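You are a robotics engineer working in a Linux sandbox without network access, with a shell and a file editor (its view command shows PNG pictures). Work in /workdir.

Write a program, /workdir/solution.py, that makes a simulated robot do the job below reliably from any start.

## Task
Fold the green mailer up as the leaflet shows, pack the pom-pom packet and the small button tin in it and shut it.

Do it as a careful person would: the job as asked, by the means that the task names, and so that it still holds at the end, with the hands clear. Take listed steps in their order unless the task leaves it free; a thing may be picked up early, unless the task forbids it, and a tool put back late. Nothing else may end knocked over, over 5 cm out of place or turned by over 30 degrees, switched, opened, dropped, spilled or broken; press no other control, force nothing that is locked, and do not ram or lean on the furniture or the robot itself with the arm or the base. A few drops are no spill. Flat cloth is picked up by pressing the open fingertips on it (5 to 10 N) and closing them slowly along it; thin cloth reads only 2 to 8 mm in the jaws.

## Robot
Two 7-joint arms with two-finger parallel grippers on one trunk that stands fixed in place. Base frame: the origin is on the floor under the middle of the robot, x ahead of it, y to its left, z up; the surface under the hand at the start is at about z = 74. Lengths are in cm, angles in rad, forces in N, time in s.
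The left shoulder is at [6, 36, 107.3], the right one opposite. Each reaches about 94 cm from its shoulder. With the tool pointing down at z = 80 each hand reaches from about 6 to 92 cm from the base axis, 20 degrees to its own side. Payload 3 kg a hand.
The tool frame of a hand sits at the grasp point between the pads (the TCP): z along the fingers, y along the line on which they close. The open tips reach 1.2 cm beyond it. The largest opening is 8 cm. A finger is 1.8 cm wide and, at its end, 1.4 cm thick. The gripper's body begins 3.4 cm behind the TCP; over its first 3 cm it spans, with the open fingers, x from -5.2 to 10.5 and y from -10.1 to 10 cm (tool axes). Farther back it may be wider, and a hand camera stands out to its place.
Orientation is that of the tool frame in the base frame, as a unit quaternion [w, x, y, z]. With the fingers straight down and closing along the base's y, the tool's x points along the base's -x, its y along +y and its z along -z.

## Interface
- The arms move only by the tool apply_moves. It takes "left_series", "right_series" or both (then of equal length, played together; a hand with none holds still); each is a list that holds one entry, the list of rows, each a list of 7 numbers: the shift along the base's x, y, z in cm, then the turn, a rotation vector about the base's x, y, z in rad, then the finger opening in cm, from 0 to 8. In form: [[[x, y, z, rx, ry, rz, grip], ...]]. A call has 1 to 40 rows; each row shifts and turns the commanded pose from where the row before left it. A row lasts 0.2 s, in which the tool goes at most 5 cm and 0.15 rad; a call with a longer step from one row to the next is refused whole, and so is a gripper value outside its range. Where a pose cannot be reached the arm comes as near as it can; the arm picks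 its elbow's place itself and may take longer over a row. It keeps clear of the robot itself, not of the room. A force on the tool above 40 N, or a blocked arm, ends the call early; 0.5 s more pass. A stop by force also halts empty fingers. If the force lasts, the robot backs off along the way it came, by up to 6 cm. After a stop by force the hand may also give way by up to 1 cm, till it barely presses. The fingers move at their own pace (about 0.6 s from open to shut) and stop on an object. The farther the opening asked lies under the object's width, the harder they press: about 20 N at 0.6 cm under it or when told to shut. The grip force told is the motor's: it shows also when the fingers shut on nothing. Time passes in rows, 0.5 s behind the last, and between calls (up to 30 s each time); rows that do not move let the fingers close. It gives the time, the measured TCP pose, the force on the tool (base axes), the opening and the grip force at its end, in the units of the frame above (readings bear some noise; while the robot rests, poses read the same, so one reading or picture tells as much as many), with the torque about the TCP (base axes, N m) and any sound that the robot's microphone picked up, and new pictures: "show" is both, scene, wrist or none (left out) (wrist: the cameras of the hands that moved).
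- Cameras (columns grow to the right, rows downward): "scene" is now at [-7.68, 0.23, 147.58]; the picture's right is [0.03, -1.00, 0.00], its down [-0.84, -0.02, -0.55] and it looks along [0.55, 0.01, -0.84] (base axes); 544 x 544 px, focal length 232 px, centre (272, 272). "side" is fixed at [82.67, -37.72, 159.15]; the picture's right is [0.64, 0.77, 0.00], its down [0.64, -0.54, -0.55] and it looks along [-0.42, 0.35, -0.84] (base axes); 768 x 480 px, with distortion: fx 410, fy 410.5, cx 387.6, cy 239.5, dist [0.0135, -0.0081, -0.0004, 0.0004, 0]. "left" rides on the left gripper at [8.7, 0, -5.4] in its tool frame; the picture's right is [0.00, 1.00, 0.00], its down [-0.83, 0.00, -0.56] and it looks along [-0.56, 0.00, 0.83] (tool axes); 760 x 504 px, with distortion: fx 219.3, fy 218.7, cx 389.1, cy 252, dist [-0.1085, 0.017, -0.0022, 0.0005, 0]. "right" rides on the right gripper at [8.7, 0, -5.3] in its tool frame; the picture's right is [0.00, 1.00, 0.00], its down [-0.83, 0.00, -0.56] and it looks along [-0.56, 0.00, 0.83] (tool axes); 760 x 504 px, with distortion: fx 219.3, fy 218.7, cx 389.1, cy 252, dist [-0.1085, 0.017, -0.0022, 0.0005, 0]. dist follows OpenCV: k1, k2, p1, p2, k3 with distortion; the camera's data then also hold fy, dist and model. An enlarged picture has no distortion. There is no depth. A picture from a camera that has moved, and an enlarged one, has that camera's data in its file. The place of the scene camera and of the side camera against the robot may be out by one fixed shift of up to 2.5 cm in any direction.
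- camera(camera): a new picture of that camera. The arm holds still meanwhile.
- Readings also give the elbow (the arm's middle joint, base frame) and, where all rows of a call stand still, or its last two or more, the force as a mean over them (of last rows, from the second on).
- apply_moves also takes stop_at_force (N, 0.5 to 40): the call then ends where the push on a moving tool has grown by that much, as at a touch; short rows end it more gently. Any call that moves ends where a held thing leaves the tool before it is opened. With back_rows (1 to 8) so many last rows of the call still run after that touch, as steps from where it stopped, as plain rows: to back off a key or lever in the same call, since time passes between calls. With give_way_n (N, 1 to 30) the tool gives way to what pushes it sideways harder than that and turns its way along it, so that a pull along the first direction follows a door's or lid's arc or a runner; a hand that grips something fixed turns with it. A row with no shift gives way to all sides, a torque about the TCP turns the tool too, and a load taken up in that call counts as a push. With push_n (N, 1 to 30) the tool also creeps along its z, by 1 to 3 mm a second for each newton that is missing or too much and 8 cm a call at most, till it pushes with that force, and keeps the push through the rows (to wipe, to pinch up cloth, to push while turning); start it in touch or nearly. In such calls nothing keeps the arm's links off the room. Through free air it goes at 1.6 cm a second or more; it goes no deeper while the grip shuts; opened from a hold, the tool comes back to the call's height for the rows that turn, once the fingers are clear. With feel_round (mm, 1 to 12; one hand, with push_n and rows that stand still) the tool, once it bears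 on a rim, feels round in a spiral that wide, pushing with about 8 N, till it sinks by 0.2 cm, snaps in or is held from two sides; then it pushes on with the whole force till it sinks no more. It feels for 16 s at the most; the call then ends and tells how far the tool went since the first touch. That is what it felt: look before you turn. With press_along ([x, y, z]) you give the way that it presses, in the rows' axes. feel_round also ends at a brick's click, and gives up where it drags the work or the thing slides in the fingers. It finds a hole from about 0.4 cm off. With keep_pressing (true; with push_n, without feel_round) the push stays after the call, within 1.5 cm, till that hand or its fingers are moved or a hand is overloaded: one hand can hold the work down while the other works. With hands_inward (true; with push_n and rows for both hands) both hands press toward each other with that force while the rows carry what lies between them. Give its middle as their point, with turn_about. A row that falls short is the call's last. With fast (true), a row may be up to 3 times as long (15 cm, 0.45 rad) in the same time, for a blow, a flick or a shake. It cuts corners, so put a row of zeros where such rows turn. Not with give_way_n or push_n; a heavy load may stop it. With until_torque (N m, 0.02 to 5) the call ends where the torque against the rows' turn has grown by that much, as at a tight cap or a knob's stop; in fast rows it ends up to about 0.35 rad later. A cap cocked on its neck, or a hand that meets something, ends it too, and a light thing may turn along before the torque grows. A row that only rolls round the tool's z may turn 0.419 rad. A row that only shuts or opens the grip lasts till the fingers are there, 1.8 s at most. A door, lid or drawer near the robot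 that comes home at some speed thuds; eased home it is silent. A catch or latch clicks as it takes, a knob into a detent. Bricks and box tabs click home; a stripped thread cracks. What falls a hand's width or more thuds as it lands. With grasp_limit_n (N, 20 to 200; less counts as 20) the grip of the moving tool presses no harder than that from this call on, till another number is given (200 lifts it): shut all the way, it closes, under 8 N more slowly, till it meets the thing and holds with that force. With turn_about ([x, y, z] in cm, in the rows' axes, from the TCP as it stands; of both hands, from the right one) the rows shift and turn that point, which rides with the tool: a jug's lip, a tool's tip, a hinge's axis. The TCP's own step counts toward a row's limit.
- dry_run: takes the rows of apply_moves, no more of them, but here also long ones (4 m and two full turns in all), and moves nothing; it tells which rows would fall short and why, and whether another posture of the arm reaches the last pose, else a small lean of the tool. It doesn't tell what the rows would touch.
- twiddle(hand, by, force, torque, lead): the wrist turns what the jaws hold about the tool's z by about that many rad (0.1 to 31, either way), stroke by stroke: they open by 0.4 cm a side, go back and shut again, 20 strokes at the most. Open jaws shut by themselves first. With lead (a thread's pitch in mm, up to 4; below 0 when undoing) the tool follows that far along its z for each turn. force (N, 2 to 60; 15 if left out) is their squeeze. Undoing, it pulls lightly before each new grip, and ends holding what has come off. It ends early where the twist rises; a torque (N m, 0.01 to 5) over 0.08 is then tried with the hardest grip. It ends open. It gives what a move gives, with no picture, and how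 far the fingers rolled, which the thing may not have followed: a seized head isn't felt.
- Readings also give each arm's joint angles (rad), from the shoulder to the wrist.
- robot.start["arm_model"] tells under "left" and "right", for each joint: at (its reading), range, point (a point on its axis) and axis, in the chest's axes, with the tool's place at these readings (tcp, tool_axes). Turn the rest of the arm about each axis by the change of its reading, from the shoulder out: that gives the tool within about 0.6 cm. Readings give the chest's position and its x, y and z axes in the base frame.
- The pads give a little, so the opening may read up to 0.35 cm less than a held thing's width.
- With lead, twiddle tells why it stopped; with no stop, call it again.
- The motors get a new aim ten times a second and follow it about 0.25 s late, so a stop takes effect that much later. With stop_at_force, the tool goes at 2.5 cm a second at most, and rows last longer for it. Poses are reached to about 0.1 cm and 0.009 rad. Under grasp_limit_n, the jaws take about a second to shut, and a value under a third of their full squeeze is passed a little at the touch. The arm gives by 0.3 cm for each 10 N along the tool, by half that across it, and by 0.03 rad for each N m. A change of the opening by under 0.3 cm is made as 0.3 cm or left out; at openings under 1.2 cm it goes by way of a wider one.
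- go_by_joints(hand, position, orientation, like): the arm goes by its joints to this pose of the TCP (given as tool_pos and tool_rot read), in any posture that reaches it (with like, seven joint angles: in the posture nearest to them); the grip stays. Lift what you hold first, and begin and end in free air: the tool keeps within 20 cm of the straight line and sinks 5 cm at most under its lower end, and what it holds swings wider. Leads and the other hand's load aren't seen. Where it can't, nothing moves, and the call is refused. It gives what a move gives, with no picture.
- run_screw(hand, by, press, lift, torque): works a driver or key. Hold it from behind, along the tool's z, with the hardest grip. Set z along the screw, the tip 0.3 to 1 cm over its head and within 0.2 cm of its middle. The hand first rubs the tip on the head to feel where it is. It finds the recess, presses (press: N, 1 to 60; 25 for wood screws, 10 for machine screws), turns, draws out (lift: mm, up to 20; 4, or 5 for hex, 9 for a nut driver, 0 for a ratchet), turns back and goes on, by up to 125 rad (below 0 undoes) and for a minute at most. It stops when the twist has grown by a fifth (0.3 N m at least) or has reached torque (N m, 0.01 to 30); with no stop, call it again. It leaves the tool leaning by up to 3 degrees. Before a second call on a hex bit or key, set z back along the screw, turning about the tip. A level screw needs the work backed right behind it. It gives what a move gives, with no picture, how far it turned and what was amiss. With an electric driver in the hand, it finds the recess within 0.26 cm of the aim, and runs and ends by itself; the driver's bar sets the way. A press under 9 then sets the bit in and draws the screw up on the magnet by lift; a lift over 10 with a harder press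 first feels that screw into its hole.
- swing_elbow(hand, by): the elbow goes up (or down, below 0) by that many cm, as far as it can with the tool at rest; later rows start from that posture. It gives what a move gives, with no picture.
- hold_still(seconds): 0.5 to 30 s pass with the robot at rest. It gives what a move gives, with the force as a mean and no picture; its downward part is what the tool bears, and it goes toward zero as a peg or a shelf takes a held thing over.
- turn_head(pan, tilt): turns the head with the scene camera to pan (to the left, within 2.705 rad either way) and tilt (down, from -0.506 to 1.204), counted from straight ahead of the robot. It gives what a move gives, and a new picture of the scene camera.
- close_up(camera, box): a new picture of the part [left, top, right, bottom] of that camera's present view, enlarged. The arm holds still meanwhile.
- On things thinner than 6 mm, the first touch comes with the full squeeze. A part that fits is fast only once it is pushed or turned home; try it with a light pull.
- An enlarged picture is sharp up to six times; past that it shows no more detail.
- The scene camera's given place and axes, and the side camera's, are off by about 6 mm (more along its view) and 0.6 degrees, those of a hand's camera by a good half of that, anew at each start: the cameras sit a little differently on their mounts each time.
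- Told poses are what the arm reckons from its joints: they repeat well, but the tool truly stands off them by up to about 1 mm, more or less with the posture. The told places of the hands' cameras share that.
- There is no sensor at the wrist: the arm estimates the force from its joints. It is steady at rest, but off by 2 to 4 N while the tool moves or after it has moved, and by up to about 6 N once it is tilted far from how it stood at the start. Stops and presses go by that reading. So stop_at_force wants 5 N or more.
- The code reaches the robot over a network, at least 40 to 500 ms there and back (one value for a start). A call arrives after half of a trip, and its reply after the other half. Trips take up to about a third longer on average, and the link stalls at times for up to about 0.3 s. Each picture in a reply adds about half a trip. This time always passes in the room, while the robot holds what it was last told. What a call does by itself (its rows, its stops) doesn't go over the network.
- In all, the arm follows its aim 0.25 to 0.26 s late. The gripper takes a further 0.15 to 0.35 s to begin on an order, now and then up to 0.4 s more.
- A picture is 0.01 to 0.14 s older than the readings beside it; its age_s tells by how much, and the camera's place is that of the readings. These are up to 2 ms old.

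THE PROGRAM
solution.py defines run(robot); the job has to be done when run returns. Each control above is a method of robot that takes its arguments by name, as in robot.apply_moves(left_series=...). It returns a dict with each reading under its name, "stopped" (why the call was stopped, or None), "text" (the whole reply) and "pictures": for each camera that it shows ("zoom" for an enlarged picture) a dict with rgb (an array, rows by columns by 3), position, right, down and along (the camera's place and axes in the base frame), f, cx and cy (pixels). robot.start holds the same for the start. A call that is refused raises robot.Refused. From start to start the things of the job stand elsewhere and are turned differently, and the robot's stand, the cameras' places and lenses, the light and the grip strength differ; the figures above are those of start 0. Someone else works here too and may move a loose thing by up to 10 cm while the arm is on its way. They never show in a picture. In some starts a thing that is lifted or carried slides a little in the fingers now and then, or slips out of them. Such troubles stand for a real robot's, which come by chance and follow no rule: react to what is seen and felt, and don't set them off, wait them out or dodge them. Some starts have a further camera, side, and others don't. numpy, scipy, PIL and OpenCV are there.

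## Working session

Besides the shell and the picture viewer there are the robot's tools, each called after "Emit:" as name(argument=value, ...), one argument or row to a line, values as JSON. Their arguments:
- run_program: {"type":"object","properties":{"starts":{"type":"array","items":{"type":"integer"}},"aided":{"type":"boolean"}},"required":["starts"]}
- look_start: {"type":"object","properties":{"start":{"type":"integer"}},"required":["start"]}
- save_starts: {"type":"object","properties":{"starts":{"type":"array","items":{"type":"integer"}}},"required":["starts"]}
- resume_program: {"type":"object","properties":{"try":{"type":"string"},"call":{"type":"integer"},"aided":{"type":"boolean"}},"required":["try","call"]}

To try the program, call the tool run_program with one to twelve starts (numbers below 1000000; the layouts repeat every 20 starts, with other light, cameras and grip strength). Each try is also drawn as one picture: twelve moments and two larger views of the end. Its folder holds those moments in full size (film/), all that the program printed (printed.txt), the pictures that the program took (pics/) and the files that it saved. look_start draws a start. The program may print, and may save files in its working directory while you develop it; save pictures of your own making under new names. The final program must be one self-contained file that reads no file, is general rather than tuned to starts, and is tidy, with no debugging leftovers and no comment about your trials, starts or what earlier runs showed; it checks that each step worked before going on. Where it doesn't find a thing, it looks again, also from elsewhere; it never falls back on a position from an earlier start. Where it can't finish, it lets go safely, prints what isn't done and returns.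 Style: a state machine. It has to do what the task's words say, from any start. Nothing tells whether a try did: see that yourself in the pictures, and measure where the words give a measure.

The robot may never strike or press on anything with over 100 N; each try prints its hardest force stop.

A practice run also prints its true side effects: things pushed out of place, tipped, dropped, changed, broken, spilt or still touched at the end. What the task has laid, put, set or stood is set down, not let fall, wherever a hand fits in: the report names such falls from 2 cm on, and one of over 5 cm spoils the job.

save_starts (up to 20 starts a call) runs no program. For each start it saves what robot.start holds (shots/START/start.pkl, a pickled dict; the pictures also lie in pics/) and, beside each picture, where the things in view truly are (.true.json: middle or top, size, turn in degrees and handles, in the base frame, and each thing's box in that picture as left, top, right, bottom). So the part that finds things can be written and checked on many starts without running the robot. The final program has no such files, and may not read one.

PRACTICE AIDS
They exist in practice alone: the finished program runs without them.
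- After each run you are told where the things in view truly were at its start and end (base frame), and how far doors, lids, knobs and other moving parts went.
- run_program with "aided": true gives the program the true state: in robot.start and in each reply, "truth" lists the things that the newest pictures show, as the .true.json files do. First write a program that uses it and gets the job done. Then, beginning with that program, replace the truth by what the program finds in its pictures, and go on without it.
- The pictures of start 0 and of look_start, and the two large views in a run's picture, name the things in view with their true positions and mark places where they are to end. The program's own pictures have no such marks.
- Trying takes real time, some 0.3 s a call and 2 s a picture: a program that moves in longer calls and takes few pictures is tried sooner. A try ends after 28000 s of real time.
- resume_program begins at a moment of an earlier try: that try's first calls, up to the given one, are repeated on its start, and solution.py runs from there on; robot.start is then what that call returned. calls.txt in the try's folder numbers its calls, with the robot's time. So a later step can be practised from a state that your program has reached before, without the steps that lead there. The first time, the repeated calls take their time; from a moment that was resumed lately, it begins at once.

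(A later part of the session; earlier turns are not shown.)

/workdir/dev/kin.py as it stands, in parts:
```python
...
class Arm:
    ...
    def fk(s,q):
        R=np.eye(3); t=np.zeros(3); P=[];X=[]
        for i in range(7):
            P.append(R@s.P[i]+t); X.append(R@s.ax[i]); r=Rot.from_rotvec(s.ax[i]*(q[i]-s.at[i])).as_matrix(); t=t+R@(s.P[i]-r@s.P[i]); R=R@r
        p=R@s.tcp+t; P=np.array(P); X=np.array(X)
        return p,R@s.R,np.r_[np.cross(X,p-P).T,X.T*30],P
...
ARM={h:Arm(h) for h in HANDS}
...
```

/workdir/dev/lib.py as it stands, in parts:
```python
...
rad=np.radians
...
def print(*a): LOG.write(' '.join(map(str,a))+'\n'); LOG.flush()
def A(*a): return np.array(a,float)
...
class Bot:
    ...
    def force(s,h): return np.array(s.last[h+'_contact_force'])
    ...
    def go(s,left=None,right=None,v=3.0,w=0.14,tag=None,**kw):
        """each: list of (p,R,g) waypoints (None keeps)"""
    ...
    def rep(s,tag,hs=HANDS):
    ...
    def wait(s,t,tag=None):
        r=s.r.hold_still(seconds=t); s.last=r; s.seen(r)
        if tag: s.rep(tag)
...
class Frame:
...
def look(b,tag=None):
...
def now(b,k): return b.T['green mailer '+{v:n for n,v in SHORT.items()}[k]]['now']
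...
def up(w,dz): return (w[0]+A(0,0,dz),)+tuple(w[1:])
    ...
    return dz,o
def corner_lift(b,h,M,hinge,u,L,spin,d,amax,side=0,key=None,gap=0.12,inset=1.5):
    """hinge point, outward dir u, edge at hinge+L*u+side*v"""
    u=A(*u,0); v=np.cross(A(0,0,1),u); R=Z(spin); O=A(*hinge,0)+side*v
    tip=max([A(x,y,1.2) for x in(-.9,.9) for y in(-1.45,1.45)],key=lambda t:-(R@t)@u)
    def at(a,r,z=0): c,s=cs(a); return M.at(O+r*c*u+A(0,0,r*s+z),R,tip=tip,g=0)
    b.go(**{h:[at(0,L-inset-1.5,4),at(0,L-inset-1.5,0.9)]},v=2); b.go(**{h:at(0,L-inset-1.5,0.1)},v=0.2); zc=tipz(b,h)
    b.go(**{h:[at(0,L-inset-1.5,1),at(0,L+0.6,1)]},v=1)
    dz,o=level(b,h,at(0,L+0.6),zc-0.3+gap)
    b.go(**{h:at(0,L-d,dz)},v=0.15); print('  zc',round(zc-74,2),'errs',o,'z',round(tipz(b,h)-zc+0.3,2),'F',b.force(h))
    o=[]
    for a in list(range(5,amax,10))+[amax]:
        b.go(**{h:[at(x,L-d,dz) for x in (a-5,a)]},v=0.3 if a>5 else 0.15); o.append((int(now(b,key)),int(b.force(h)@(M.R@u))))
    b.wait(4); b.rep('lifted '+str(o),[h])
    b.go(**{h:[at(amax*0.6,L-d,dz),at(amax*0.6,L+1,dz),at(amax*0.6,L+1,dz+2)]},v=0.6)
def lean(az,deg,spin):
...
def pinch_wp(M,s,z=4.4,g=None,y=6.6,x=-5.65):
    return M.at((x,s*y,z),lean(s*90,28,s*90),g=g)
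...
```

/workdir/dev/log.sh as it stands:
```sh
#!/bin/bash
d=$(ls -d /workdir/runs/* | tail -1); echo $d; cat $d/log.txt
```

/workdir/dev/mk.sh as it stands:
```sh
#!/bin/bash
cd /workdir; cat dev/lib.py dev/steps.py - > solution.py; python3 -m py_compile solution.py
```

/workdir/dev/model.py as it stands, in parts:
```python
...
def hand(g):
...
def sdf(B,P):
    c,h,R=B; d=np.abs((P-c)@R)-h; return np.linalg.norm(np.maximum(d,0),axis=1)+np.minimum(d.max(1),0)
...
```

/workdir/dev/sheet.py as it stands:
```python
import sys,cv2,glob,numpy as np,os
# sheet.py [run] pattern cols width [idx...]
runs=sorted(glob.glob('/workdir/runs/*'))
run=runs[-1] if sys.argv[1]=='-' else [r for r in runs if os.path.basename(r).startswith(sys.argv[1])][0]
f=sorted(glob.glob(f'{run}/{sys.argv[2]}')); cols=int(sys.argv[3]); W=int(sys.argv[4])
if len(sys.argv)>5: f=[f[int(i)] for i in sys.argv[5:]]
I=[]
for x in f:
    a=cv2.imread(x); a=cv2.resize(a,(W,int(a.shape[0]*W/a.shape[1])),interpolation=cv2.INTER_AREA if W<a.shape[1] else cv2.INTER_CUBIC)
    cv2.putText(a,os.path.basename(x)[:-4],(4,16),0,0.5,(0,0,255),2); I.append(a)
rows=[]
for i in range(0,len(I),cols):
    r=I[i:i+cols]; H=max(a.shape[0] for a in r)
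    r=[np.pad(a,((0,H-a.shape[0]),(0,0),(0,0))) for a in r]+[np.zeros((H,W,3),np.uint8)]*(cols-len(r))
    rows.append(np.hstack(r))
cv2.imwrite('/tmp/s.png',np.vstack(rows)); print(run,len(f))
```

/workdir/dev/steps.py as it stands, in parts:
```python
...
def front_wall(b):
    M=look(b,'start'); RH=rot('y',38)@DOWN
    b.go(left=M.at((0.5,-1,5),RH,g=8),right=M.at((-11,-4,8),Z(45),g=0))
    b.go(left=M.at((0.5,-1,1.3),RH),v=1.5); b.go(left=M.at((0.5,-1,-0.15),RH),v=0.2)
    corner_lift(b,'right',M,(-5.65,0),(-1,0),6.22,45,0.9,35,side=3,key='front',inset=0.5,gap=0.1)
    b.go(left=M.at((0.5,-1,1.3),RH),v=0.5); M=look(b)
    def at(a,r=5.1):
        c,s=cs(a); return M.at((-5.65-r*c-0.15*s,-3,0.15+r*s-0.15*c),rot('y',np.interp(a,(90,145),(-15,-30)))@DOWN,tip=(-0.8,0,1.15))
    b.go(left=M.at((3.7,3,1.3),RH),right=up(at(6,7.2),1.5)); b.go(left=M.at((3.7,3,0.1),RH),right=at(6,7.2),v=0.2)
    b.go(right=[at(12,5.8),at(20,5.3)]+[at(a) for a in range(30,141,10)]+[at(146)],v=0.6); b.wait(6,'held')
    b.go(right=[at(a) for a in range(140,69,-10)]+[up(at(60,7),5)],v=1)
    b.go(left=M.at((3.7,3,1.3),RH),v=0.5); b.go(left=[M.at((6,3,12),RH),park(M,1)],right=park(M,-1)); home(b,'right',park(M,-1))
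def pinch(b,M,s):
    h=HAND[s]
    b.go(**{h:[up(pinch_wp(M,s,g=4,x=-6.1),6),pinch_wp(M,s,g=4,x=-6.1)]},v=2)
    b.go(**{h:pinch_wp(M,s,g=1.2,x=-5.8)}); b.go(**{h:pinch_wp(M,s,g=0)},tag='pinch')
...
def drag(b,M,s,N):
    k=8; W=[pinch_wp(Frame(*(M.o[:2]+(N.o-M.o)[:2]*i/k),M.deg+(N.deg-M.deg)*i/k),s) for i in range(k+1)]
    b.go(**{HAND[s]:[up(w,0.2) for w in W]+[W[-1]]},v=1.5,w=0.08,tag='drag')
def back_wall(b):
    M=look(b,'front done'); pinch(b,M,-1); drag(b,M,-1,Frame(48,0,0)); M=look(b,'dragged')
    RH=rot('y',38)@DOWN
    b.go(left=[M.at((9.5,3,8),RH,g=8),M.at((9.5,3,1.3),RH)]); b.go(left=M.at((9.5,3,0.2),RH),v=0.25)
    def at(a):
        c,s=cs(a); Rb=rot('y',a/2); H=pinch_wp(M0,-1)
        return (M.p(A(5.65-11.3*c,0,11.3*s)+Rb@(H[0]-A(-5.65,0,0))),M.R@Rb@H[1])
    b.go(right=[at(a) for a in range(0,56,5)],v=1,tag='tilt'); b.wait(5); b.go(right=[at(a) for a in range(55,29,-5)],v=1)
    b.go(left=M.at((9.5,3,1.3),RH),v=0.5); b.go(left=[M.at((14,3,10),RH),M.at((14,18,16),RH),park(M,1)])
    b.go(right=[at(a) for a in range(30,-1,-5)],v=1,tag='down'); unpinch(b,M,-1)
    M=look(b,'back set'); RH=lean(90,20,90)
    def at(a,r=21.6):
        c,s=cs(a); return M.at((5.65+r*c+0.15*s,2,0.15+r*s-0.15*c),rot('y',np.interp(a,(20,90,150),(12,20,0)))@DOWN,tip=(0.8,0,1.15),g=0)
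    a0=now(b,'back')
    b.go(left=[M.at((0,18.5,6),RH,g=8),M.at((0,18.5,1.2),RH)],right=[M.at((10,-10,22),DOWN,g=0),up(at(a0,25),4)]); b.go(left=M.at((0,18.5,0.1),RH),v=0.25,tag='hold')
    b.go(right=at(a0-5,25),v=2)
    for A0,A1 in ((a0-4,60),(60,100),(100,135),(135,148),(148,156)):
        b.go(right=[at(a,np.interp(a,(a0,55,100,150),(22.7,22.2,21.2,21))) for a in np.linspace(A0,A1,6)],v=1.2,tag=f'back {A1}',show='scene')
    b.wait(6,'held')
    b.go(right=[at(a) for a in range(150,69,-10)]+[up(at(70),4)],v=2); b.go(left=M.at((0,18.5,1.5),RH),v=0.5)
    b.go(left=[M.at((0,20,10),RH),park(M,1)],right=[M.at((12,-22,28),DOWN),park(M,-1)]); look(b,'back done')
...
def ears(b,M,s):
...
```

Emit:
run_program(
  starts=[15],
  aided=true,
)

```text
start 15: the program crashed; ended at 76 s after 35 calls; force stops 1, the hardest at 40 N; side effects: kit mailer back is still touched; picture: runs/024_start15/film.png
truly, at the start (base frame, cm): green mailer middle [48.0, -5.0, 74.1], turned -71.0 degrees; pom-pom packet middle [48.7, 37.9, 74.9], turned 66.0 degrees; green mailer inside top [48.4, -4.8, 74.3], turned -71.0 degrees; small button tin middle [53.1, -38.1, 74.9], turned -72.0 degrees; green mailer left lid wing middle [61.1, 10.7, 74.1], turned to 0.0 degrees (shut 90.0, open 0.0); end board middle [55.5, 50.3, 79.1], turned -90.0 degrees; green mailer right inner wall middle [54.4, -23.3, 74.1], turned to 0.0 degrees (shut 90.0, open 0.0); green mailer left back ear middle [52.5, 8.7, 74.1], turned to 0.0 degrees (shut 90.0, open 0.0); green mailer right wall top middle [53.3, -20.1, 74.1], turned to 0.0 degrees (shut 90.0, open 0.0); green mailer right outer wall middle [52.1, -16.8, 74.1], turned to -0.0 degrees (shut 90.0, open 0.0); green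 mailer right front ear middle [43.6, -18.7, 74.1], turned to -0.0 degrees (shut 90.0, open 0.0); green mailer left inner wall middle [41.7, 13.4, 74.1], turned to 0.0 degrees (shut 90.0, open 0.0); green mailer left wall top middle [42.8, 10.1, 74.1], turned to 0.0 degrees (shut 90.0, open 0.0); green mailer right back ear middle [60.0, -13.0, 74.1], turned to 0.0 degrees (shut 90.0, open 0.0); green mailer left outer wall middle [43.9, 6.8, 74.1], turned to -0.0 degrees (shut 90.0, open 0.0); green mailer tuck flap middle [72.3, 3.5, 74.1], turned to -0.0 degrees (shut 90.0, open 0.0)
truly, at the end (base frame, cm): green mailer middle [48.9, -4.8, 74.2], turned -70.0 degrees; pom-pom packet middle [48.7, 37.9, 74.9], turned 66.0 degrees; green mailer inside top [49.3, -4.7, 74.3], turned -70.0 degrees; small button tin middle [53.1, -38.1, 74.9], turned -72.0 degrees; green mailer back wall middle [57.2, -1.9, 74.1], turned to -0.0 degrees (shut 90.0, open 0.0); green mailer front wall middle [40.7, -7.8, 74.2], turned to 0.1 degrees (shut 90.0, open 0.0); green mailer lid middle [65.3, 1.0, 74.1], turned to 0.0 degrees (shut 90.0, open 0.0); green mailer left back ear middle [53.2, 8.9, 74.2], turned to 0.1 degrees (shut 90.0, open 0.0); green mailer left lid wing middle [61.8, 10.9, 74.2], turned to 0.1 degrees (shut 90.0, open 0.0); green mailer right front ear middle [44.6, -18.6, 74.2], turned to 0.0 degrees (shut 90.0, open 0.0); green mailer left front ear middle [36.9, 3.1, 74.2], turned to 0.0 degrees (shut 90.0, open 0.0); green mailer left outer wall middle [44.7, 6.9, 74.2], turned to 0.2 degrees (shut 90.0, open 0.0); green mailer right back ear middle [60.9, -12.8, 74.2], turned to 0.1 degrees (shut 90.0, open 0.0); green mailer right outer wall middle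 [53.1, -16.6, 74.2], turned to 0.1 degrees (shut 90.0, open 0.0); green mailer right lid wing middle [68.9, -8.9, 74.2], turned to 0.1 degrees (shut 90.0, open 0.0); green mailer tuck flap middle [73.1, 3.8, 74.2], turned to -0.0 degrees (shut 90.0, open 0.0)
truly, parts that move: green mailer left lid wing turns from 90 (shut) to 0 (open) degrees: 0 at the start, 0 to 0.1 on the way, 0.1 at the end; green mailer right inner wall turns from 90 (shut) to 0 (open) degrees: 0 at the start, 0 to 0 on the way, -0 at the end; green mailer left back ear turns from 90 (shut) to 0 (open) degrees: 0 at the start, 0 to 0.1 on the way, 0.1 at the end; green mailer right wall top turns from 90 (shut) to 0 (open) degrees: 0 at the start, 0 to 0 on the way, -0 at the end; green mailer right outer wall turns from 90 (shut) to 0 (open) degrees: -0 at the start, -0 to 0.2 on the way, 0.1 at the end; green mailer right front ear turns from 90 (shut) to 0 (open) degrees: -0 at the start, -0 to -0 on the way, 0 at the end; green mailer left inner wall turns from 90 (shut) to 0 (open) degrees: 0 at the start, 0 to 0 on the way, -0 at the end; green mailer left wall top turns from 90 (shut) to 0 (open) degrees: 0 at the start, 0 to 0 on the way, -0 at the end
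Traceback (most recent call last):
  File "solution.py", line 230, in run
    front_wall(b); b.joints=True; back_wall(b)
                                  ~~~~~~~~~^^^
  File "solution.py", line 203, in back_wall
    b.go(right=[at(a) for a in range(0,56,5)],v=1,tag='tilt'); b.wait(5); b.go(right=[at(a) for a in range(55,29,-5)],v=1)
                ~~^^^
  File "solution.py", line 201, in at
    c,s=cs(a); Rb=rot('y',a/2); H=pinch_wp(M0,-1)
                                           ^^
NameError: name 'M0' is not defined. Did you mean: 'M'?
```

```bash
cd /workdir; dev/log.sh | cut -c1-260
```

```text
/workdir/runs/024_start15
<start> [48.03 -5.  ] 19.1 || [48.0, -5.0, 74.1] -71 0 
  STOP None stopped in row 10 (left hand): the force on the tool passed its limit at 40 N (the readings are from after the stop); the commanded pose is now the measured one
  zc 0.33 errs [-0.09, 0.01] z 0.13 F [-0.3  0.8 -0.2]
[lifted [(0, 1), (0, 0), (0, 1), (0, 0)]] t=29 |r F=-2,1,-1 || [48.8, -4.8, 74.1] -70 0 
[held] t=50 |l ERR=[ 0.09 -0.09  0.72] 0d F=-2,2,22 |r F=-0,1,1 || [48.9, -4.8, 74.1] -70 0 
<front done> [48.9  -4.83] 19.5 || [48.9, -4.8, 74.1] -70 0 
[pinch] t=68 |r F=0,2,-2 rq=[-2,22,27,141,47,24,-131] || [48.9, -4.8, 74.1] -70 0 
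[drag] t=71 |r F=-2,-0,-2 rq=[-1,25,40,141,76,6,-131] || [48.9, -4.8, 74.1] -70 0 
<dragged> [48.9  -4.82] 19.6 || [48.9, -4.8, 74.1] -70 0 
```

```bash
cd /workdir; cat >> dev/lib.py <<'E'
M0=Frame(0,0,0,0)
def give(R,F):
    """how far the arm yields under the force F"""
    return R@(A(0.02,0.02,0.032)*(R.T@F))
def press(b,h,w,F,n=3):
    """w: pose just touching; F: wanted force on the tool (base axes)"""
    b.go(**{h:up(w,0.8)},v=1.5); b.wait(0.5); f0=b.force(h); p=w[0]-0.75*give(w[1],F); o=[]
    b.go(**{h:[w,(p,w[1])]},v=0.2)
    for i in range(n):
        e=F-(b.force(h)-f0); o.append(b.force(h)-f0)
        if np.abs(e).max()<2: break
        p=p-0.8*give(w[1],e); b.go(**{h:(p,w[1])},v=0.15)
    print('  press',*[np.round(x) for x in o],'moved',p-w[0])
    return f0
E
python3 - <<'E'
s=open('/workdir/dev/lib.py').read()
s=s.replace("gap=0.12,inset=1.5):","gap=0.12,inset=1.5,holder=None):")
s=s.replace("""    b.go(**{h:at(0,L-d,dz)},v=0.15); print(""","""    b.go(**{h:at(0,L,dz)},v=0.15); p,Rh=b.cmd[holder]; b.go(**{h:at(0,L-d,dz),holder:(p+0.12*M.R@u,Rh)},v=0.12); print(b.force(holder),""")
open('/workdir/dev/lib.py','w').write(s)
s=open('/workdir/dev/steps.py').read()
s=s.replace("b.go(left=M.at((0.5,-1,1.3),RH),v=1.5); b.go(left=M.at((0.5,-1,-0.15),RH),v=0.2)","press(b,'left',M.at((0.5,-1,0.8),RH),A(0,0,25))")
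s=s.replace("0.9,35,side=3,key='front',inset=0.5,gap=0.1)","0.7,35,side=3,key='front',inset=0.5,gap=0.1,holder='left')")
s=s.replace("b.go(left=M.at((3.7,3,0.1),RH),right=at(6,7.2),v=0.2)","press(b,'left',M.at((3.7,3,0.8),RH),A(0,0,22)); b.go(right=at(6,7.2),v=0.4)")
s=s.replace("b.go(left=M.at((9.5,3,0.2),RH),v=0.25)","press(b,'left',M.at((9.5,3,0.8),RH),A(0,0,16))")
s=s.replace("b.go(left=M.at((0,18.5,0.1),RH),v=0.25,tag='hold')","press(b,'left',M.at((0,18.5,0.55),RH),A(0,0,16))")
s=s.replace("    b.go(left=M.at((0.5,-1,1.3),RH),v=0.5); M=look(b)\n","    b.go(left=M.at((0.5,-1,1.3),RH),v=0.5); M=look(b); assert now(b,'front')>8\n")
open('/workdir/dev/steps.py','w').write(s)
E
dev/mk.sh <<'E'
def run(robot):
    b=Bot(robot)
    front_wall(b); b.joints=True; back_wall(b)
    M=look(b); pinch(b,M,-1); drag(b,M,-1,Frame(51,0,0)); M=look(b,'placed'); b.go(right=up(pinch_wp(M,-1),-0.2),v=0.1,tag='press')
    ears(b,M,1)
E
```

```text
(no output)
```

Emit:
run_program(
  starts=[15],
  aided=true,
)

```text
start 15: the program crashed; ended at 38 s after 24 calls; force stops 0; side effects: none; picture: runs/025_start15/film.png
truly, at the start (base frame, cm): green mailer middle [48.0, -5.0, 74.1], turned -71.0 degrees; pom-pom packet middle [48.7, 37.9, 74.9], turned 66.0 degrees; green mailer inside top [48.4, -4.8, 74.3], turned -71.0 degrees; small button tin middle [53.1, -38.1, 74.9], turned -72.0 degrees; green mailer left lid wing middle [61.1, 10.7, 74.1], turned to 0.0 degrees (shut 90.0, open 0.0); end board middle [55.5, 50.3, 79.1], turned -90.0 degrees; green mailer right inner wall middle [54.4, -23.3, 74.1], turned to 0.0 degrees (shut 90.0, open 0.0); green mailer left back ear middle [52.5, 8.7, 74.1], turned to 0.0 degrees (shut 90.0, open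 0.0); green mailer right wall top middle [53.3, -20.1, 74.1], turned to 0.0 degrees (shut 90.0, open 0.0); green mailer right outer wall middle [52.1, -16.8, 74.1], turned to -0.0 degrees (shut 90.0, open 0.0); green mailer right front ear middle [43.6, -18.7, 74.1], turned to -0.0 degrees (shut 90.0, open 0.0); green mailer left inner wall middle [41.7, 13.4, 74.1], turned to 0.0 degrees (shut 90.0, open 0.0); green mailer left wall top middle [42.8, 10.1, 74.1], turned to 0.0 degrees (shut 90.0, open 0.0); green mailer right back ear middle [60.0, -13.0, 74.1], turned to 0.0 degrees (shut 90.0, open 0.0); green mailer left outer wall middle [43.9, 6.8, 74.1], turned to -0.0 degrees (shut 90.0, open 0.0); green mailer tuck flap middle [72.3, 3.5, 74.1], turned to -0.0 degrees (shut 90.0, open 0.0)
truly, at the end (base frame, cm): green mailer middle [48.0, -5.0, 74.1], turned -71.0 degrees; pom-pom packet middle [48.7, 37.9, 74.9], turned 66.0 degrees; green mailer inside top [48.4, -4.8, 74.3], turned -71.0 degrees; small button tin middle [53.1, -38.1, 74.9], turned -72.0 degrees; green mailer back wall middle [56.4, -2.0, 74.1], turned to -0.0 degrees (shut 90.0, open 0.0); green mailer front wall middle [39.8, -7.9, 74.3], turned to 3.2 degrees (shut 90.0, open 0.0); green mailer right outer wall middle [52.2, -16.8, 74.2], turned to 0.0 degrees (shut 90.0, open 0.0); green mailer right front ear middle [43.7, -18.7, 74.3], turned to 0.0 degrees (shut 90.0, open 0.0); green mailer right back ear middle [60.0, -12.9, 74.2], turned to 0.0 degrees (shut 90.0, open 0.0); green mailer left outer wall middle [43.9, 6.8, 74.2], turned to 0.3 degrees (shut 90.0, open 0.0); green mailer left back ear middle [52.4, 8.7, 74.2], turned to 0.0 degrees (shut 90.0, open 0.0);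 green mailer right wall top middle [53.3, -20.1, 74.2], turned to -0.0 degrees (shut 90.0, open 0.0); green mailer left front ear middle [36.1, 3.0, 74.3], turned to 0.0 degrees (shut 90.0, open 0.0); green mailer lid middle [64.5, 0.8, 74.2], turned to 0.0 degrees (shut 90.0, open 0.0); green mailer left wall top middle [42.7, 10.1, 74.2], turned to -0.0 degrees (shut 90.0, open 0.0); green mailer right inner wall middle [54.5, -23.3, 74.2], turned to -0.0 degrees (shut 90.0, open 0.0)
truly, parts that move: green mailer left lid wing turns from 90 (shut) to 0 (open) degrees: 0 at the start, 0 to 0 on the way, 0 at the end; green mailer right inner wall turns from 90 (shut) to 0 (open) degrees: 0 at the start, 0 to 0 on the way, -0 at the end; green mailer left back ear turns from 90 (shut) to 0 (open) degrees: 0 at the start, 0 to 0 on the way, 0 at the end; green mailer right wall top turns from 90 (shut) to 0 (open) degrees: 0 at the start, 0 to 0 on the way, -0 at the end; green mailer right outer wall turns from 90 (shut) to 0 (open) degrees: -0 at the start, -0 to -0 on the way, 0 at the end; green mailer right front ear turns from 90 (shut) to 0 (open) degrees: -0 at the start, -0 to -0 on the way, 0 at the end; green mailer left inner wall turns from 90 (shut) to 0 (open) degrees: 0 at the start, 0 to 0 on the way, 0 at the end; green mailer left wall top turns from 90 (shut) to 0 (open) degrees: 0 at the start, 0 to 0 on the way, -0 at the end
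Traceback (most recent call last):
  File "solution.py", line 244, in run
    front_wall(b); b.joints=True; back_wall(b)
    ~~~~~~~~~~^^^
  File "solution.py", line 194, in front_wall
    b.go(left=M.at((0.5,-1,1.3),RH),v=0.5); M=look(b); assert now(b,'front')>8
                                                              ^^^^^^^^^^^^^^^^
AssertionError
```

```bash
cd /workdir; dev/log.sh | cut -c1-260
```

```text
/workdir/runs/025_start15
<start> [48.03 -5.  ] 19.1 || [48.0, -5.0, 74.1] -71 0 
  press [-2.  3. 12.] [-2.  4. 20.] [-2.  3. 21.] moved [-0.3   0.09 -1.  ]
[ 3.3  0.3 23.4]   zc 0.32 errs [-0.09, -0.0] z 0.1 F [-12.4  -1.9   3.6]
[lifted [(2, 10), (11, 8), (3, 0), (3, 0)]] t=33 |r F=0,1,-0 || [48.1, -5.0, 74.1] -71 0 front=3
```

```bash
cd /workdir; python3 - <<'E'
s=open('/workdir/dev/lib.py').read()
a=s.index("    o=[]\n    for a in list(range(5,amax,10))"); e=s.index("    b.wait(4); b.rep('lifted")
s=s[:a]+"""    o=[]
    for aa in ([2,4,6,9,12,15,18,21,24],[27,30,33,amax]):
        b.go(**{h:[at(x,L-d*np.interp(x,(0,10,25,amax),(1,1.1,1.1,0.7)),dz) for x in aa]},v=0.4); o.append((int(now(b,key)),int(b.force(h)@(M.R@u)),b.force(holder)))
"""+s[e:]
s=s.replace("p+0.12*M.R@u","p+0.16*M.R@u")
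s=s.replace("""    b.go(**{h:[at(amax*0.6,L-d,dz),at(amax*0.6,L+1,dz),at(amax*0.6,L+1,dz+2)]},v=0.6)""","""    b.go(**{h:[at(amax*0.8,L-0.2,dz),at(amax*0.6,L+1,dz),at(amax*0.6,L+1,dz+2)],holder:(p,Rh)},v=0.6)""")
open('/workdir/dev/lib.py','w').write(s)
s=open('/workdir/dev/steps.py').read()
s=s.replace("A(0,0,25))","A(0,0,30))").replace("0.7,35,side=3","0.8,36,side=3")
open('/workdir/dev/steps.py','w').write(s)
E
dev/mk.sh <<'E'
def run(robot):
    b=Bot(robot)
    front_wall(b); b.joints=True; back_wall(b)
    M=look(b); pinch(b,M,-1); drag(b,M,-1,Frame(51,0,0)); M=look(b,'placed'); b.go(right=up(pinch_wp(M,-1),-0.2),v=0.1,tag='press')
    ears(b,M,1)
E
```

```text
(no output)
```

Emit:
run_program(
  starts=[15],
  aided=true,
)

```text
start 15: the program ran to its end; ended at 201 s after 92 calls; force stops 0; side effects: kit mailer front is still touched; picture: runs/026_start15/film.png
truly, at the start (base frame, cm): green mailer middle [48.0, -5.0, 74.1], turned -71.0 degrees; pom-pom packet middle [48.7, 37.9, 74.9], turned 66.0 degrees; green mailer inside top [48.4, -4.8, 74.3], turned -71.0 degrees; small button tin middle [53.1, -38.1, 74.9], turned -72.0 degrees; green mailer left lid wing middle [61.1, 10.7, 74.1], turned to 0.0 degrees (shut 90.0, open 0.0); end board middle [55.5, 50.3, 79.1], turned -90.0 degrees; green mailer right inner wall middle [54.4, -23.3, 74.1], turned to 0.0 degrees (shut 90.0, open 0.0); green mailer left back ear middle [52.5, 8.7, 74.1], turned to 0.0 degrees (shut 90.0, open 0.0); green mailer right wall top middle [53.3, -20.1, 74.1], turned to 0.0 degrees (shut 90.0, open 0.0); green mailer right outer wall middle [52.1, -16.8, 74.1], turned to -0.0 degrees (shut 90.0, open 0.0); green mailer right front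 ear middle [43.6, -18.7, 74.1], turned to -0.0 degrees (shut 90.0, open 0.0); green mailer left inner wall middle [41.7, 13.4, 74.1], turned to 0.0 degrees (shut 90.0, open 0.0); green mailer left wall top middle [42.8, 10.1, 74.1], turned to 0.0 degrees (shut 90.0, open 0.0); green mailer right back ear middle [60.0, -13.0, 74.1], turned to 0.0 degrees (shut 90.0, open 0.0); green mailer left outer wall middle [43.9, 6.8, 74.1], turned to -0.0 degrees (shut 90.0, open 0.0); green mailer tuck flap middle [72.3, 3.5, 74.1], turned to -0.0 degrees (shut 90.0, open 0.0)
truly, at the end (base frame, cm): green mailer middle [51.2, -0.2, 74.8], turned -90.0 degrees; pom-pom packet middle [48.7, 37.9, 74.9], turned 66.0 degrees; green mailer inside top [51.6, -0.2, 74.9], turned -90.0 degrees; small button tin middle [53.1, -38.1, 74.9], turned -72.0 degrees; green mailer right front ear middle [45.5, -11.7, 78.5], turned to -0.1 degrees (shut 90.0, open 0.0); green mailer left front ear middle [48.1, 8.6, 78.5], turned to 94.2 degrees (shut 90.0, open 0.0); green mailer front wall middle [45.6, -0.2, 78.6], turned to 83.3 degrees (shut 90.0, open 0.0); green mailer left outer wall middle [51.2, 12.3, 74.8], turned to 0.1 degrees (shut 90.0, open 0.0); green mailer left wall top middle [51.2, 15.8, 74.9], turned to -0.1 degrees (shut 90.0, open 0.0); green mailer right outer wall middle [51.1, -12.7, 74.8], turned to 0.2 degrees (shut 90.0, open 0.0); green mailer left inner wall middle [51.2, 19.2, 74.9], turned to 0.1 degrees (shut 90.0, open 0.0); green mailer right wall top middle [51.1, -16.2, 74.9], turned to 0.0 degrees (shut 90.0, open 0.0); green mailer left back ear middle [59.7, 11.3, 75.0], turned to 0.1 degrees (shut 90.0, open 0.0); green mailer right inner wall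 middle [51.1, -19.6, 74.9], turned to 0.0 degrees (shut 90.0, open 0.0); green mailer right back ear middle [59.6, -11.7, 75.0], turned to 0.1 degrees (shut 90.0, open 0.0); green mailer back wall middle [59.8, -0.2, 75.0], turned to 22.0 degrees (shut 90.0, open 0.0)
truly, parts that move: green mailer left lid wing turns from 90 (shut) to 0 (open) degrees: 0 at the start, 0 to 0.4 on the way, 0.4 at the end; green mailer right inner wall turns from 90 (shut) to 0 (open) degrees: 0 at the start, 0 to 0 on the way, 0 at the end; green mailer left back ear turns from 90 (shut) to 0 (open) degrees: 0 at the start, 0 to 0.1 on the way, 0.1 at the end; green mailer right wall top turns from 90 (shut) to 0 (open) degrees: 0 at the start, 0 to 0 on the way, 0 at the end; green mailer right outer wall turns from 90 (shut) to 0 (open) degrees: -0 at the start, -0 to 0.2 on the way, 0.2 at the end; green mailer right front ear turns from 90 (shut) to 0 (open) degrees: -0 at the start, -13 to -0 on the way, -0.1 at the end; green mailer left inner wall turns from 90 (shut) to 0 (open) degrees: 0 at the start, 0 to 0.2 on the way, 0.1 at the end; green mailer left wall top turns from 90 (shut) to 0 (open) degrees: 0 at the start, -0.1 to 0 on the way, -0.1 at the end
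```

```bash
cd /workdir; dev/log.sh | cut -c1-260
```

```text
/workdir/runs/026_start15
<start> [48.03 -5.  ] 19.1 || [48.0, -5.0, 74.1] -71 0 
  press [-3.  3. 15.] [-4.  5. 22.] [-2.  3. 26.] moved [-0.4   0.08 -1.25]
[ 3.8  1.  28.2]   zc 0.32 errs [0.03] z 0.04 F [-15.4  -4.2   4.3]
[lifted [(19, 13, array([ 5.3,  1.3, 27.6])), (31, 9, array([ 5. ,  1.3, 28.2]))]] t=31 |r ERR=[-0.27 -0.18  0.06] 1d F=-8,-2,1 || [48.2, -4.9, 74.1] -71 0 front=32
  press [-2.  2. 14.] [-1.  2. 18.] [-2.  3. 21.] moved [-0.23  0.06 -0.76]
[held] t=59 |l ERR=[0.32 0.03 0.8 ] 1d F=3,-1,17 |r ERR=[-0.08 -0.05  0.35] 0d F=-5,-1,6 || [48.3, -4.9, 74.1] -70 0 front=141 Lfe=-13 Rfe=-13
<front done> [48.25 -4.93] 20.3 || [48.3, -4.9, 74.2] -70 0 front=83 Lfe=-1 Rfe=-1
[pinch] t=77 |r F=0,1,-2 g=0.27 rq=[-2,21,27,142,48,24,-132] || [48.3, -5.0, 74.2] -70 0 front=90 Lfe=-1 Rfe=-1
[drag] t=80 |r F=-0,0,-1 g=0.27 rq=[0,24,39,142,74,7,-129] || [48.0, 0.0, 74.2] -90 0 front=90 Lfe=-1 Rfe=-1
<dragged> [47.96  0.04] 0.4 || [48.0, 0.0, 74.2] -90 0 front=90 Lfe=-1 Rfe=-1
  press [-1.  1.  7.] [-1.  2. 11.] [-1.  0. 13.] moved [-0.21  0.06 -0.72]
[tilt] t=95 |r F=-1,-3,-3 g=0.27 rq=[2,21,21,123,35,55,-84] || [50.4, -0.1, 78.8] -90 54 lid=1 back=53 front=64 Rfe=-1
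[down] t=112 |r F=0,-0,-0 g=0.27 rq=[0,25,39,142,74,6,-129] || [48.1, 0.0, 74.1] -90 0 back=23 front=90 Lfe=-1 Rfe=-1
<back set> [47.81 -0.04] -1.8 || [47.7, 0.0, 76.4] -92 23 front=79 Lfe=-1 Rfe=-1
  NOTE None right hand out of reach, approached as far as the arm can: row 20 (row 20: the arm is stretched; short by 1.0 cm and 0.017 rad)
  press [-0.  0.  1.] [ 0. -0.  3.] [-2.  2. 12.] moved [-0.03 -0.1  -1.13]
  NOTE None right hand out of reach, approached as far as the arm can: row 1 (row 1: the arm is stretched; short by 1.5 cm and 0.0 rad)
  NOTE back 60 right hand out of reach, approached as far as the arm can: row 1 (row 1: the arm is stretched; short by 0.7 cm and 0.0 rad)
[back 60] t=130 |r F=0,0,0 rq=[19,70,19,32,-12,87,31] || [47.3, 0.0, 74.2] -92 0 back=23 front=79 Lfe=-1
[back 100] t=136 |r F=0,1,-0 rq=[16,22,22,105,2,66,38] || [47.3, 0.0, 74.2] -92 0 back=23 front=79 Lfe=-1
  NOTE back 135 right hand out of reach, approached as far as the arm can: row 5 (row 5: the arm would meet the other arm; short by 0.7 cm and 0.017 rad)
[back 135] t=138 |r F=-0,-0,0 rq=[17,18,22,112,3,61,39] || [47.3, 0.0, 74.2] -92 0 back=23 front=79 Lfe=-1 Rfe=-1
  NOTE back 148 right hand out of reach, approached as far as the arm can: row 1 (row 1: the arm would meet the other arm; short by 1.1 cm and 0.017 rad)
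[back 148] t=139 |r F=-0,-0,0 rq=[17,18,22,112,3,61,39] || [47.3, 0.0, 74.2] -92 0 back=23 front=79 Lfe=-1 Rfe=-1
  NOTE back 156 right hand out of reach, approached as far as the arm can: row 1 (row 1: the arm would meet the other arm; short by 1.1 cm and 0.017 rad)
[back 156] t=140 |r F=-0,-0,0 rq=[17,18,22,112,3,61,39] || [47.3, 0.0, 74.2] -92 0 back=23 front=79 Lfe=-1 Rfe=-1
[held] t=146 |l ERR=[-0.    0.11  1.15] 0d F=-1,-1,12 |r F=-0,0,0 lq=[-6,28,26,142,45,9,-118] rq=[17,18,22,112,3,61,39] || [47.3, 0.0, 74.2] -92 0 back=23 front=79 Lfe=-1 Rfe=-1
  NOTE None right hand out of reach, approached as far as the arm can: row 1 (row 1: the arm would meet the other arm; short by 2.0 cm and 0.035 rad)
<back done> [47.89 -0.  ] -2.2 || [47.8, 0.0, 76.4] -92 23 front=79 Lfe=-1 Rfe=-1
[pinch] t=161 |r F=-0,-1,-1 g=0.27 rq=[15,22,25,140,86,12,-135] || [48.0, -0.1, 74.9] -92 8 back=22 front=82 Lfe=-1
[drag] t=164 |r F=-0,1,-0 g=0.27 rq=[15,23,21,137,74,15,-128] || [51.1, -0.1, 75.0] -90 8 back=22 front=82 Lfe=-1
<placed> [51.08 -0.1 ] -0.2 || [51.1, -0.1, 75.0] -90 8 back=22 front=82 Lfe=-1
[press] t=165 |r F=-0,1,0 g=0.27 rq=[14,24,21,137,75,15,-128] || [51.2, -0.2, 74.8] -90 7 back=22 front=83 Lfe=-1
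[be90] t=174 |l ERR=[-0.05  0.09  0.84] 0d F=0,1,-2 lq=[17,30,17,120,133,-6,-128] || [51.2, -0.2, 74.8] -90 7 back=22 front=83 Lfe=-1
  STOP None stopped in row 8 (left hand): the arm was blocked (arm near the other arm); the commanded pose is now the measured one
[be] t=182 |l F=-0,-1,-1 |r F=-0,0,-1 g=0.27 lq=[35,34,2,110,152,-13,-117] rq=[14,24,21,137,75,15,-129] || [51.2, -0.2, 74.8] -90 7 back=22 front=83 Lfe=-1
  STOP None stopped in row 1 (left hand): the arm was blocked (arm near the other arm); the commanded pose is now the measured one
[fe] t=197 |l F=2,-1,-0 |r F=-1,1,-1 g=0.27 lq=[2,46,38,103,148,-31,-134] rq=[14,24,21,137,75,15,-129] || [51.1, -0.2, 74.8] -90 7 back=22 front=83 Lfe=161
  NOTE ears done left hand out of reach, approached as far as the arm can: row 2 (row 2: joint 5, 6 at its end (1 is at the shoulder); short by 1.1 cm and 0.017 rad)
[ears done] t=200 |l F=2,0,-1 lq=[5,36,26,108,163,-33,-150] || [51.2, -0.2, 74.8] -90 7 back=22 front=83 Lfe=94
```

```bash
cd /workdir; ls runs/026_start15/film runs/026_start15/pics | tr '\n' ' '; python3 dev/sheet.py - 'film/*' 3 560 7 8 10
```

```text
runs/026_start15/film: 00_0s.png 01_12s.png 02_35s.png 03_59s.png 04_76s.png 05_95s.png 06_117s.png 07_136s.png 08_140s.png 09_154s.png 10_177s.png 11_201s.png  runs/026_start15/pics: 000_left.json 000_left.png 000_right.json 000_right.png 000_scene.json 000_scene.png 000_side.json 000_side.png 001_scene.json 001_scene.png 026_scene.json 026_scene.png 045_scene.json 045_scene.png 051_scene.json 051_scene.png 072_scene.json 072_scene.png 082_scene.json 082_scene.png 083_scene.json 083_scene.png 084_scene.json 084_scene.png 085_scene.json 085_scene.png 086_scene.json 086_scene.png 092_scene.json 092_scene.png 093_scene.json 093_scene.png 099_scene.json 099_scene.png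 102_scene.json 102_scene.png 103_scene.json 103_scene.png 108_scene.json 108_scene.png /workdir/runs/026_start15 3
```

View /tmp/s.png

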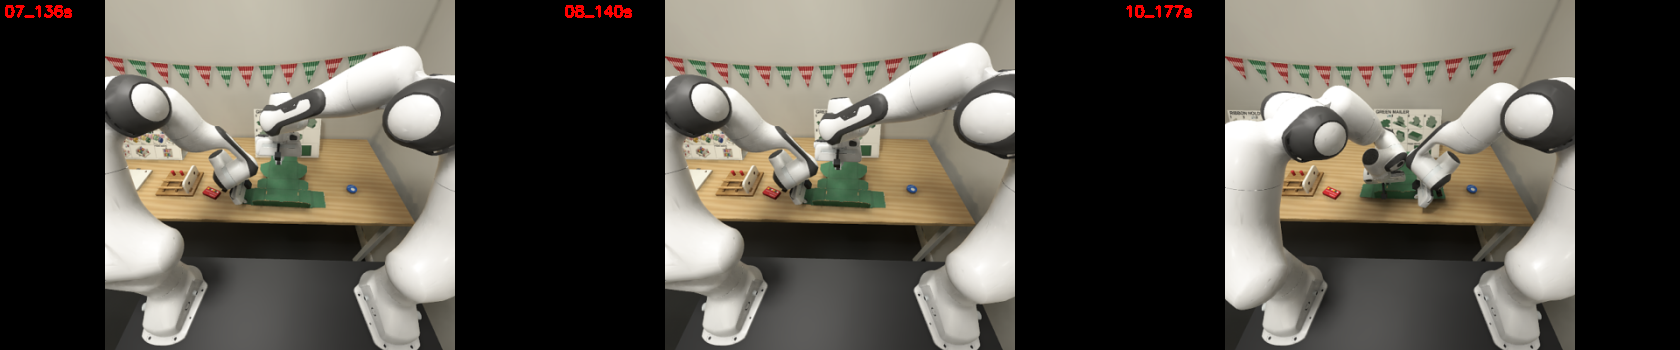

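```bash
cd /workdir; cat >> dev/kin.py <<'E'
def capsules(h,q):
    a=ARM[h]; p,R,J,P=a.fk(q); X=J[3:].T/30; s=1 if h=='right' else -1
    W=P[4]; f=X[4]*s; y=X[5]; z=R[:,2]; F=P[6]
    if f@(W-P[3])<0: f=-f
    return {'fore':(W-f*38,W-f*24,6),'slim':(W-f*20+s*y*7,W-f*4+s*y*9.5,3),'disc':(W+s*y*3,W+s*y*8,4.8),'w6':(W-s*y*1,W+s*y*2,5),'w7':(F-z*4.5,F+z*6.5,4.5),'elb':(P[3]-X[3]*5,P[3]+X[3]*5,6)}
def cpts(c): return np.linspace(c[0],c[1],8)
def armgap(ql,qr,g=(0,0)):
    L=capsules('left',ql); Rr=capsules('right',qr); o={}
    for a,ca in L.items():
        for b,cb in Rr.items(): o[a,b]=np.linalg.norm(cpts(ca)[:,None]-cpts(cb),axis=2).min()-ca[2]-cb[2]
    for h,q,C,i in (('left',ql,Rr,0),('right',qr,L,1)):
        p,R=ARM[h].fk(q)[:2]; H=hand(g[i])
        for k in ('body2','cam','black','grip'):
            for b,cb in C.items(): o[(k,b) if i==0 else (b,k)]=sdf(H[k],(cpts(cb)-p)@R).min()-cb[2]
    return sorted((round(float(d),1),k) for k,d in o.items())
E
cat > /tmp/t.py <<'E'
from kin import *
for l,r in (([-6,28,26,142,45,9,-118],[17,18,22,112,3,61,39]),([35,34,2,110,152,-13,-117],[14,24,21,137,75,15,-129]),([2,46,38,103,148,-31,-134],[14,24,21,137,75,15,-129]),([22,52,13,88,11,71,29],[96,45,-53,153,-17,-26,75])):
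    print(armgap(rad(l),rad(r))[:4]); print(ARM['left'].fk(rad(l))[0],ARM['right'].fk(rad(r))[0],capsules('left',rad(l))['disc'][:2],capsules('right',rad(r))['disc'][:2])
E
dev/py /tmp/t.py; python3 - <<'E'
import cv2,numpy as np
a=[cv2.resize(cv2.imread(f'/workdir/runs/026_start15/pics/{n}_scene.png')[90:350,120:420],None,fx=2.4,fy=2.4,interpolation=cv2.INTER_CUBIC) for n in('085','102')]
cv2.imwrite('/tmp/s.png',np.hstack(a))
E
```

```text
[(1.9, ('disc', 'body2')), (3.1, ('slim', 'body2')), (7.0, ('disc', 'w7')), (7.6, ('w6', 'body2'))]
[49.02 19.83 75.94] [49.87  0.92 95.85] (array([42.45, 20.25, 97.66]), array([44.76, 16.07, 99.13])) (array([ 46.05,  -2.44, 117.97]), array([ 43.14,   1.55, 118.75]))
[(1.5, ('w6', 'disc')), (4.5, ('w6', 'slim')), (4.6, ('body2', 'w7')), (4.7, ('disc', 'disc'))]
[53.52  7.73 80.99] [46.73 -7.99 79.47] (array([ 51.57,   5.29, 103.46]), array([ 55.75,   7.72, 104.76])) (array([ 41.52, -10.67, 101.4 ]), array([ 44.73,  -7.32, 103.26]))
[(4.4, ('w6', 'disc')), (4.9, ('body2', 'w7')), (7.3, ('w6', 'slim')), (8.3, ('disc', 'disc'))]
[49.63  7.01 79.79] [46.73 -7.99 79.47] (array([ 55.72,   6.77, 101.65]), array([ 59.82,   9.61, 101.23])) (array([ 41.52, -10.67, 101.4 ]), array([ 44.73,  -7.32, 103.26]))
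[(4.5, ('cam', 'w7')), (6.3, ('w7', 'w7')), (6.8, ('body2', 'w7')), (7.7, ('w7', 'black'))]
[52.17 -1.04 75.88] [43.71 -9.31 78.15] (array([56.91,  1.1 , 97.97]), array([55.17, -3.35, 99.45])) (array([ 28.23, -17.71,  92.47]), array([ 24.16, -16.45,  89.86]))
```

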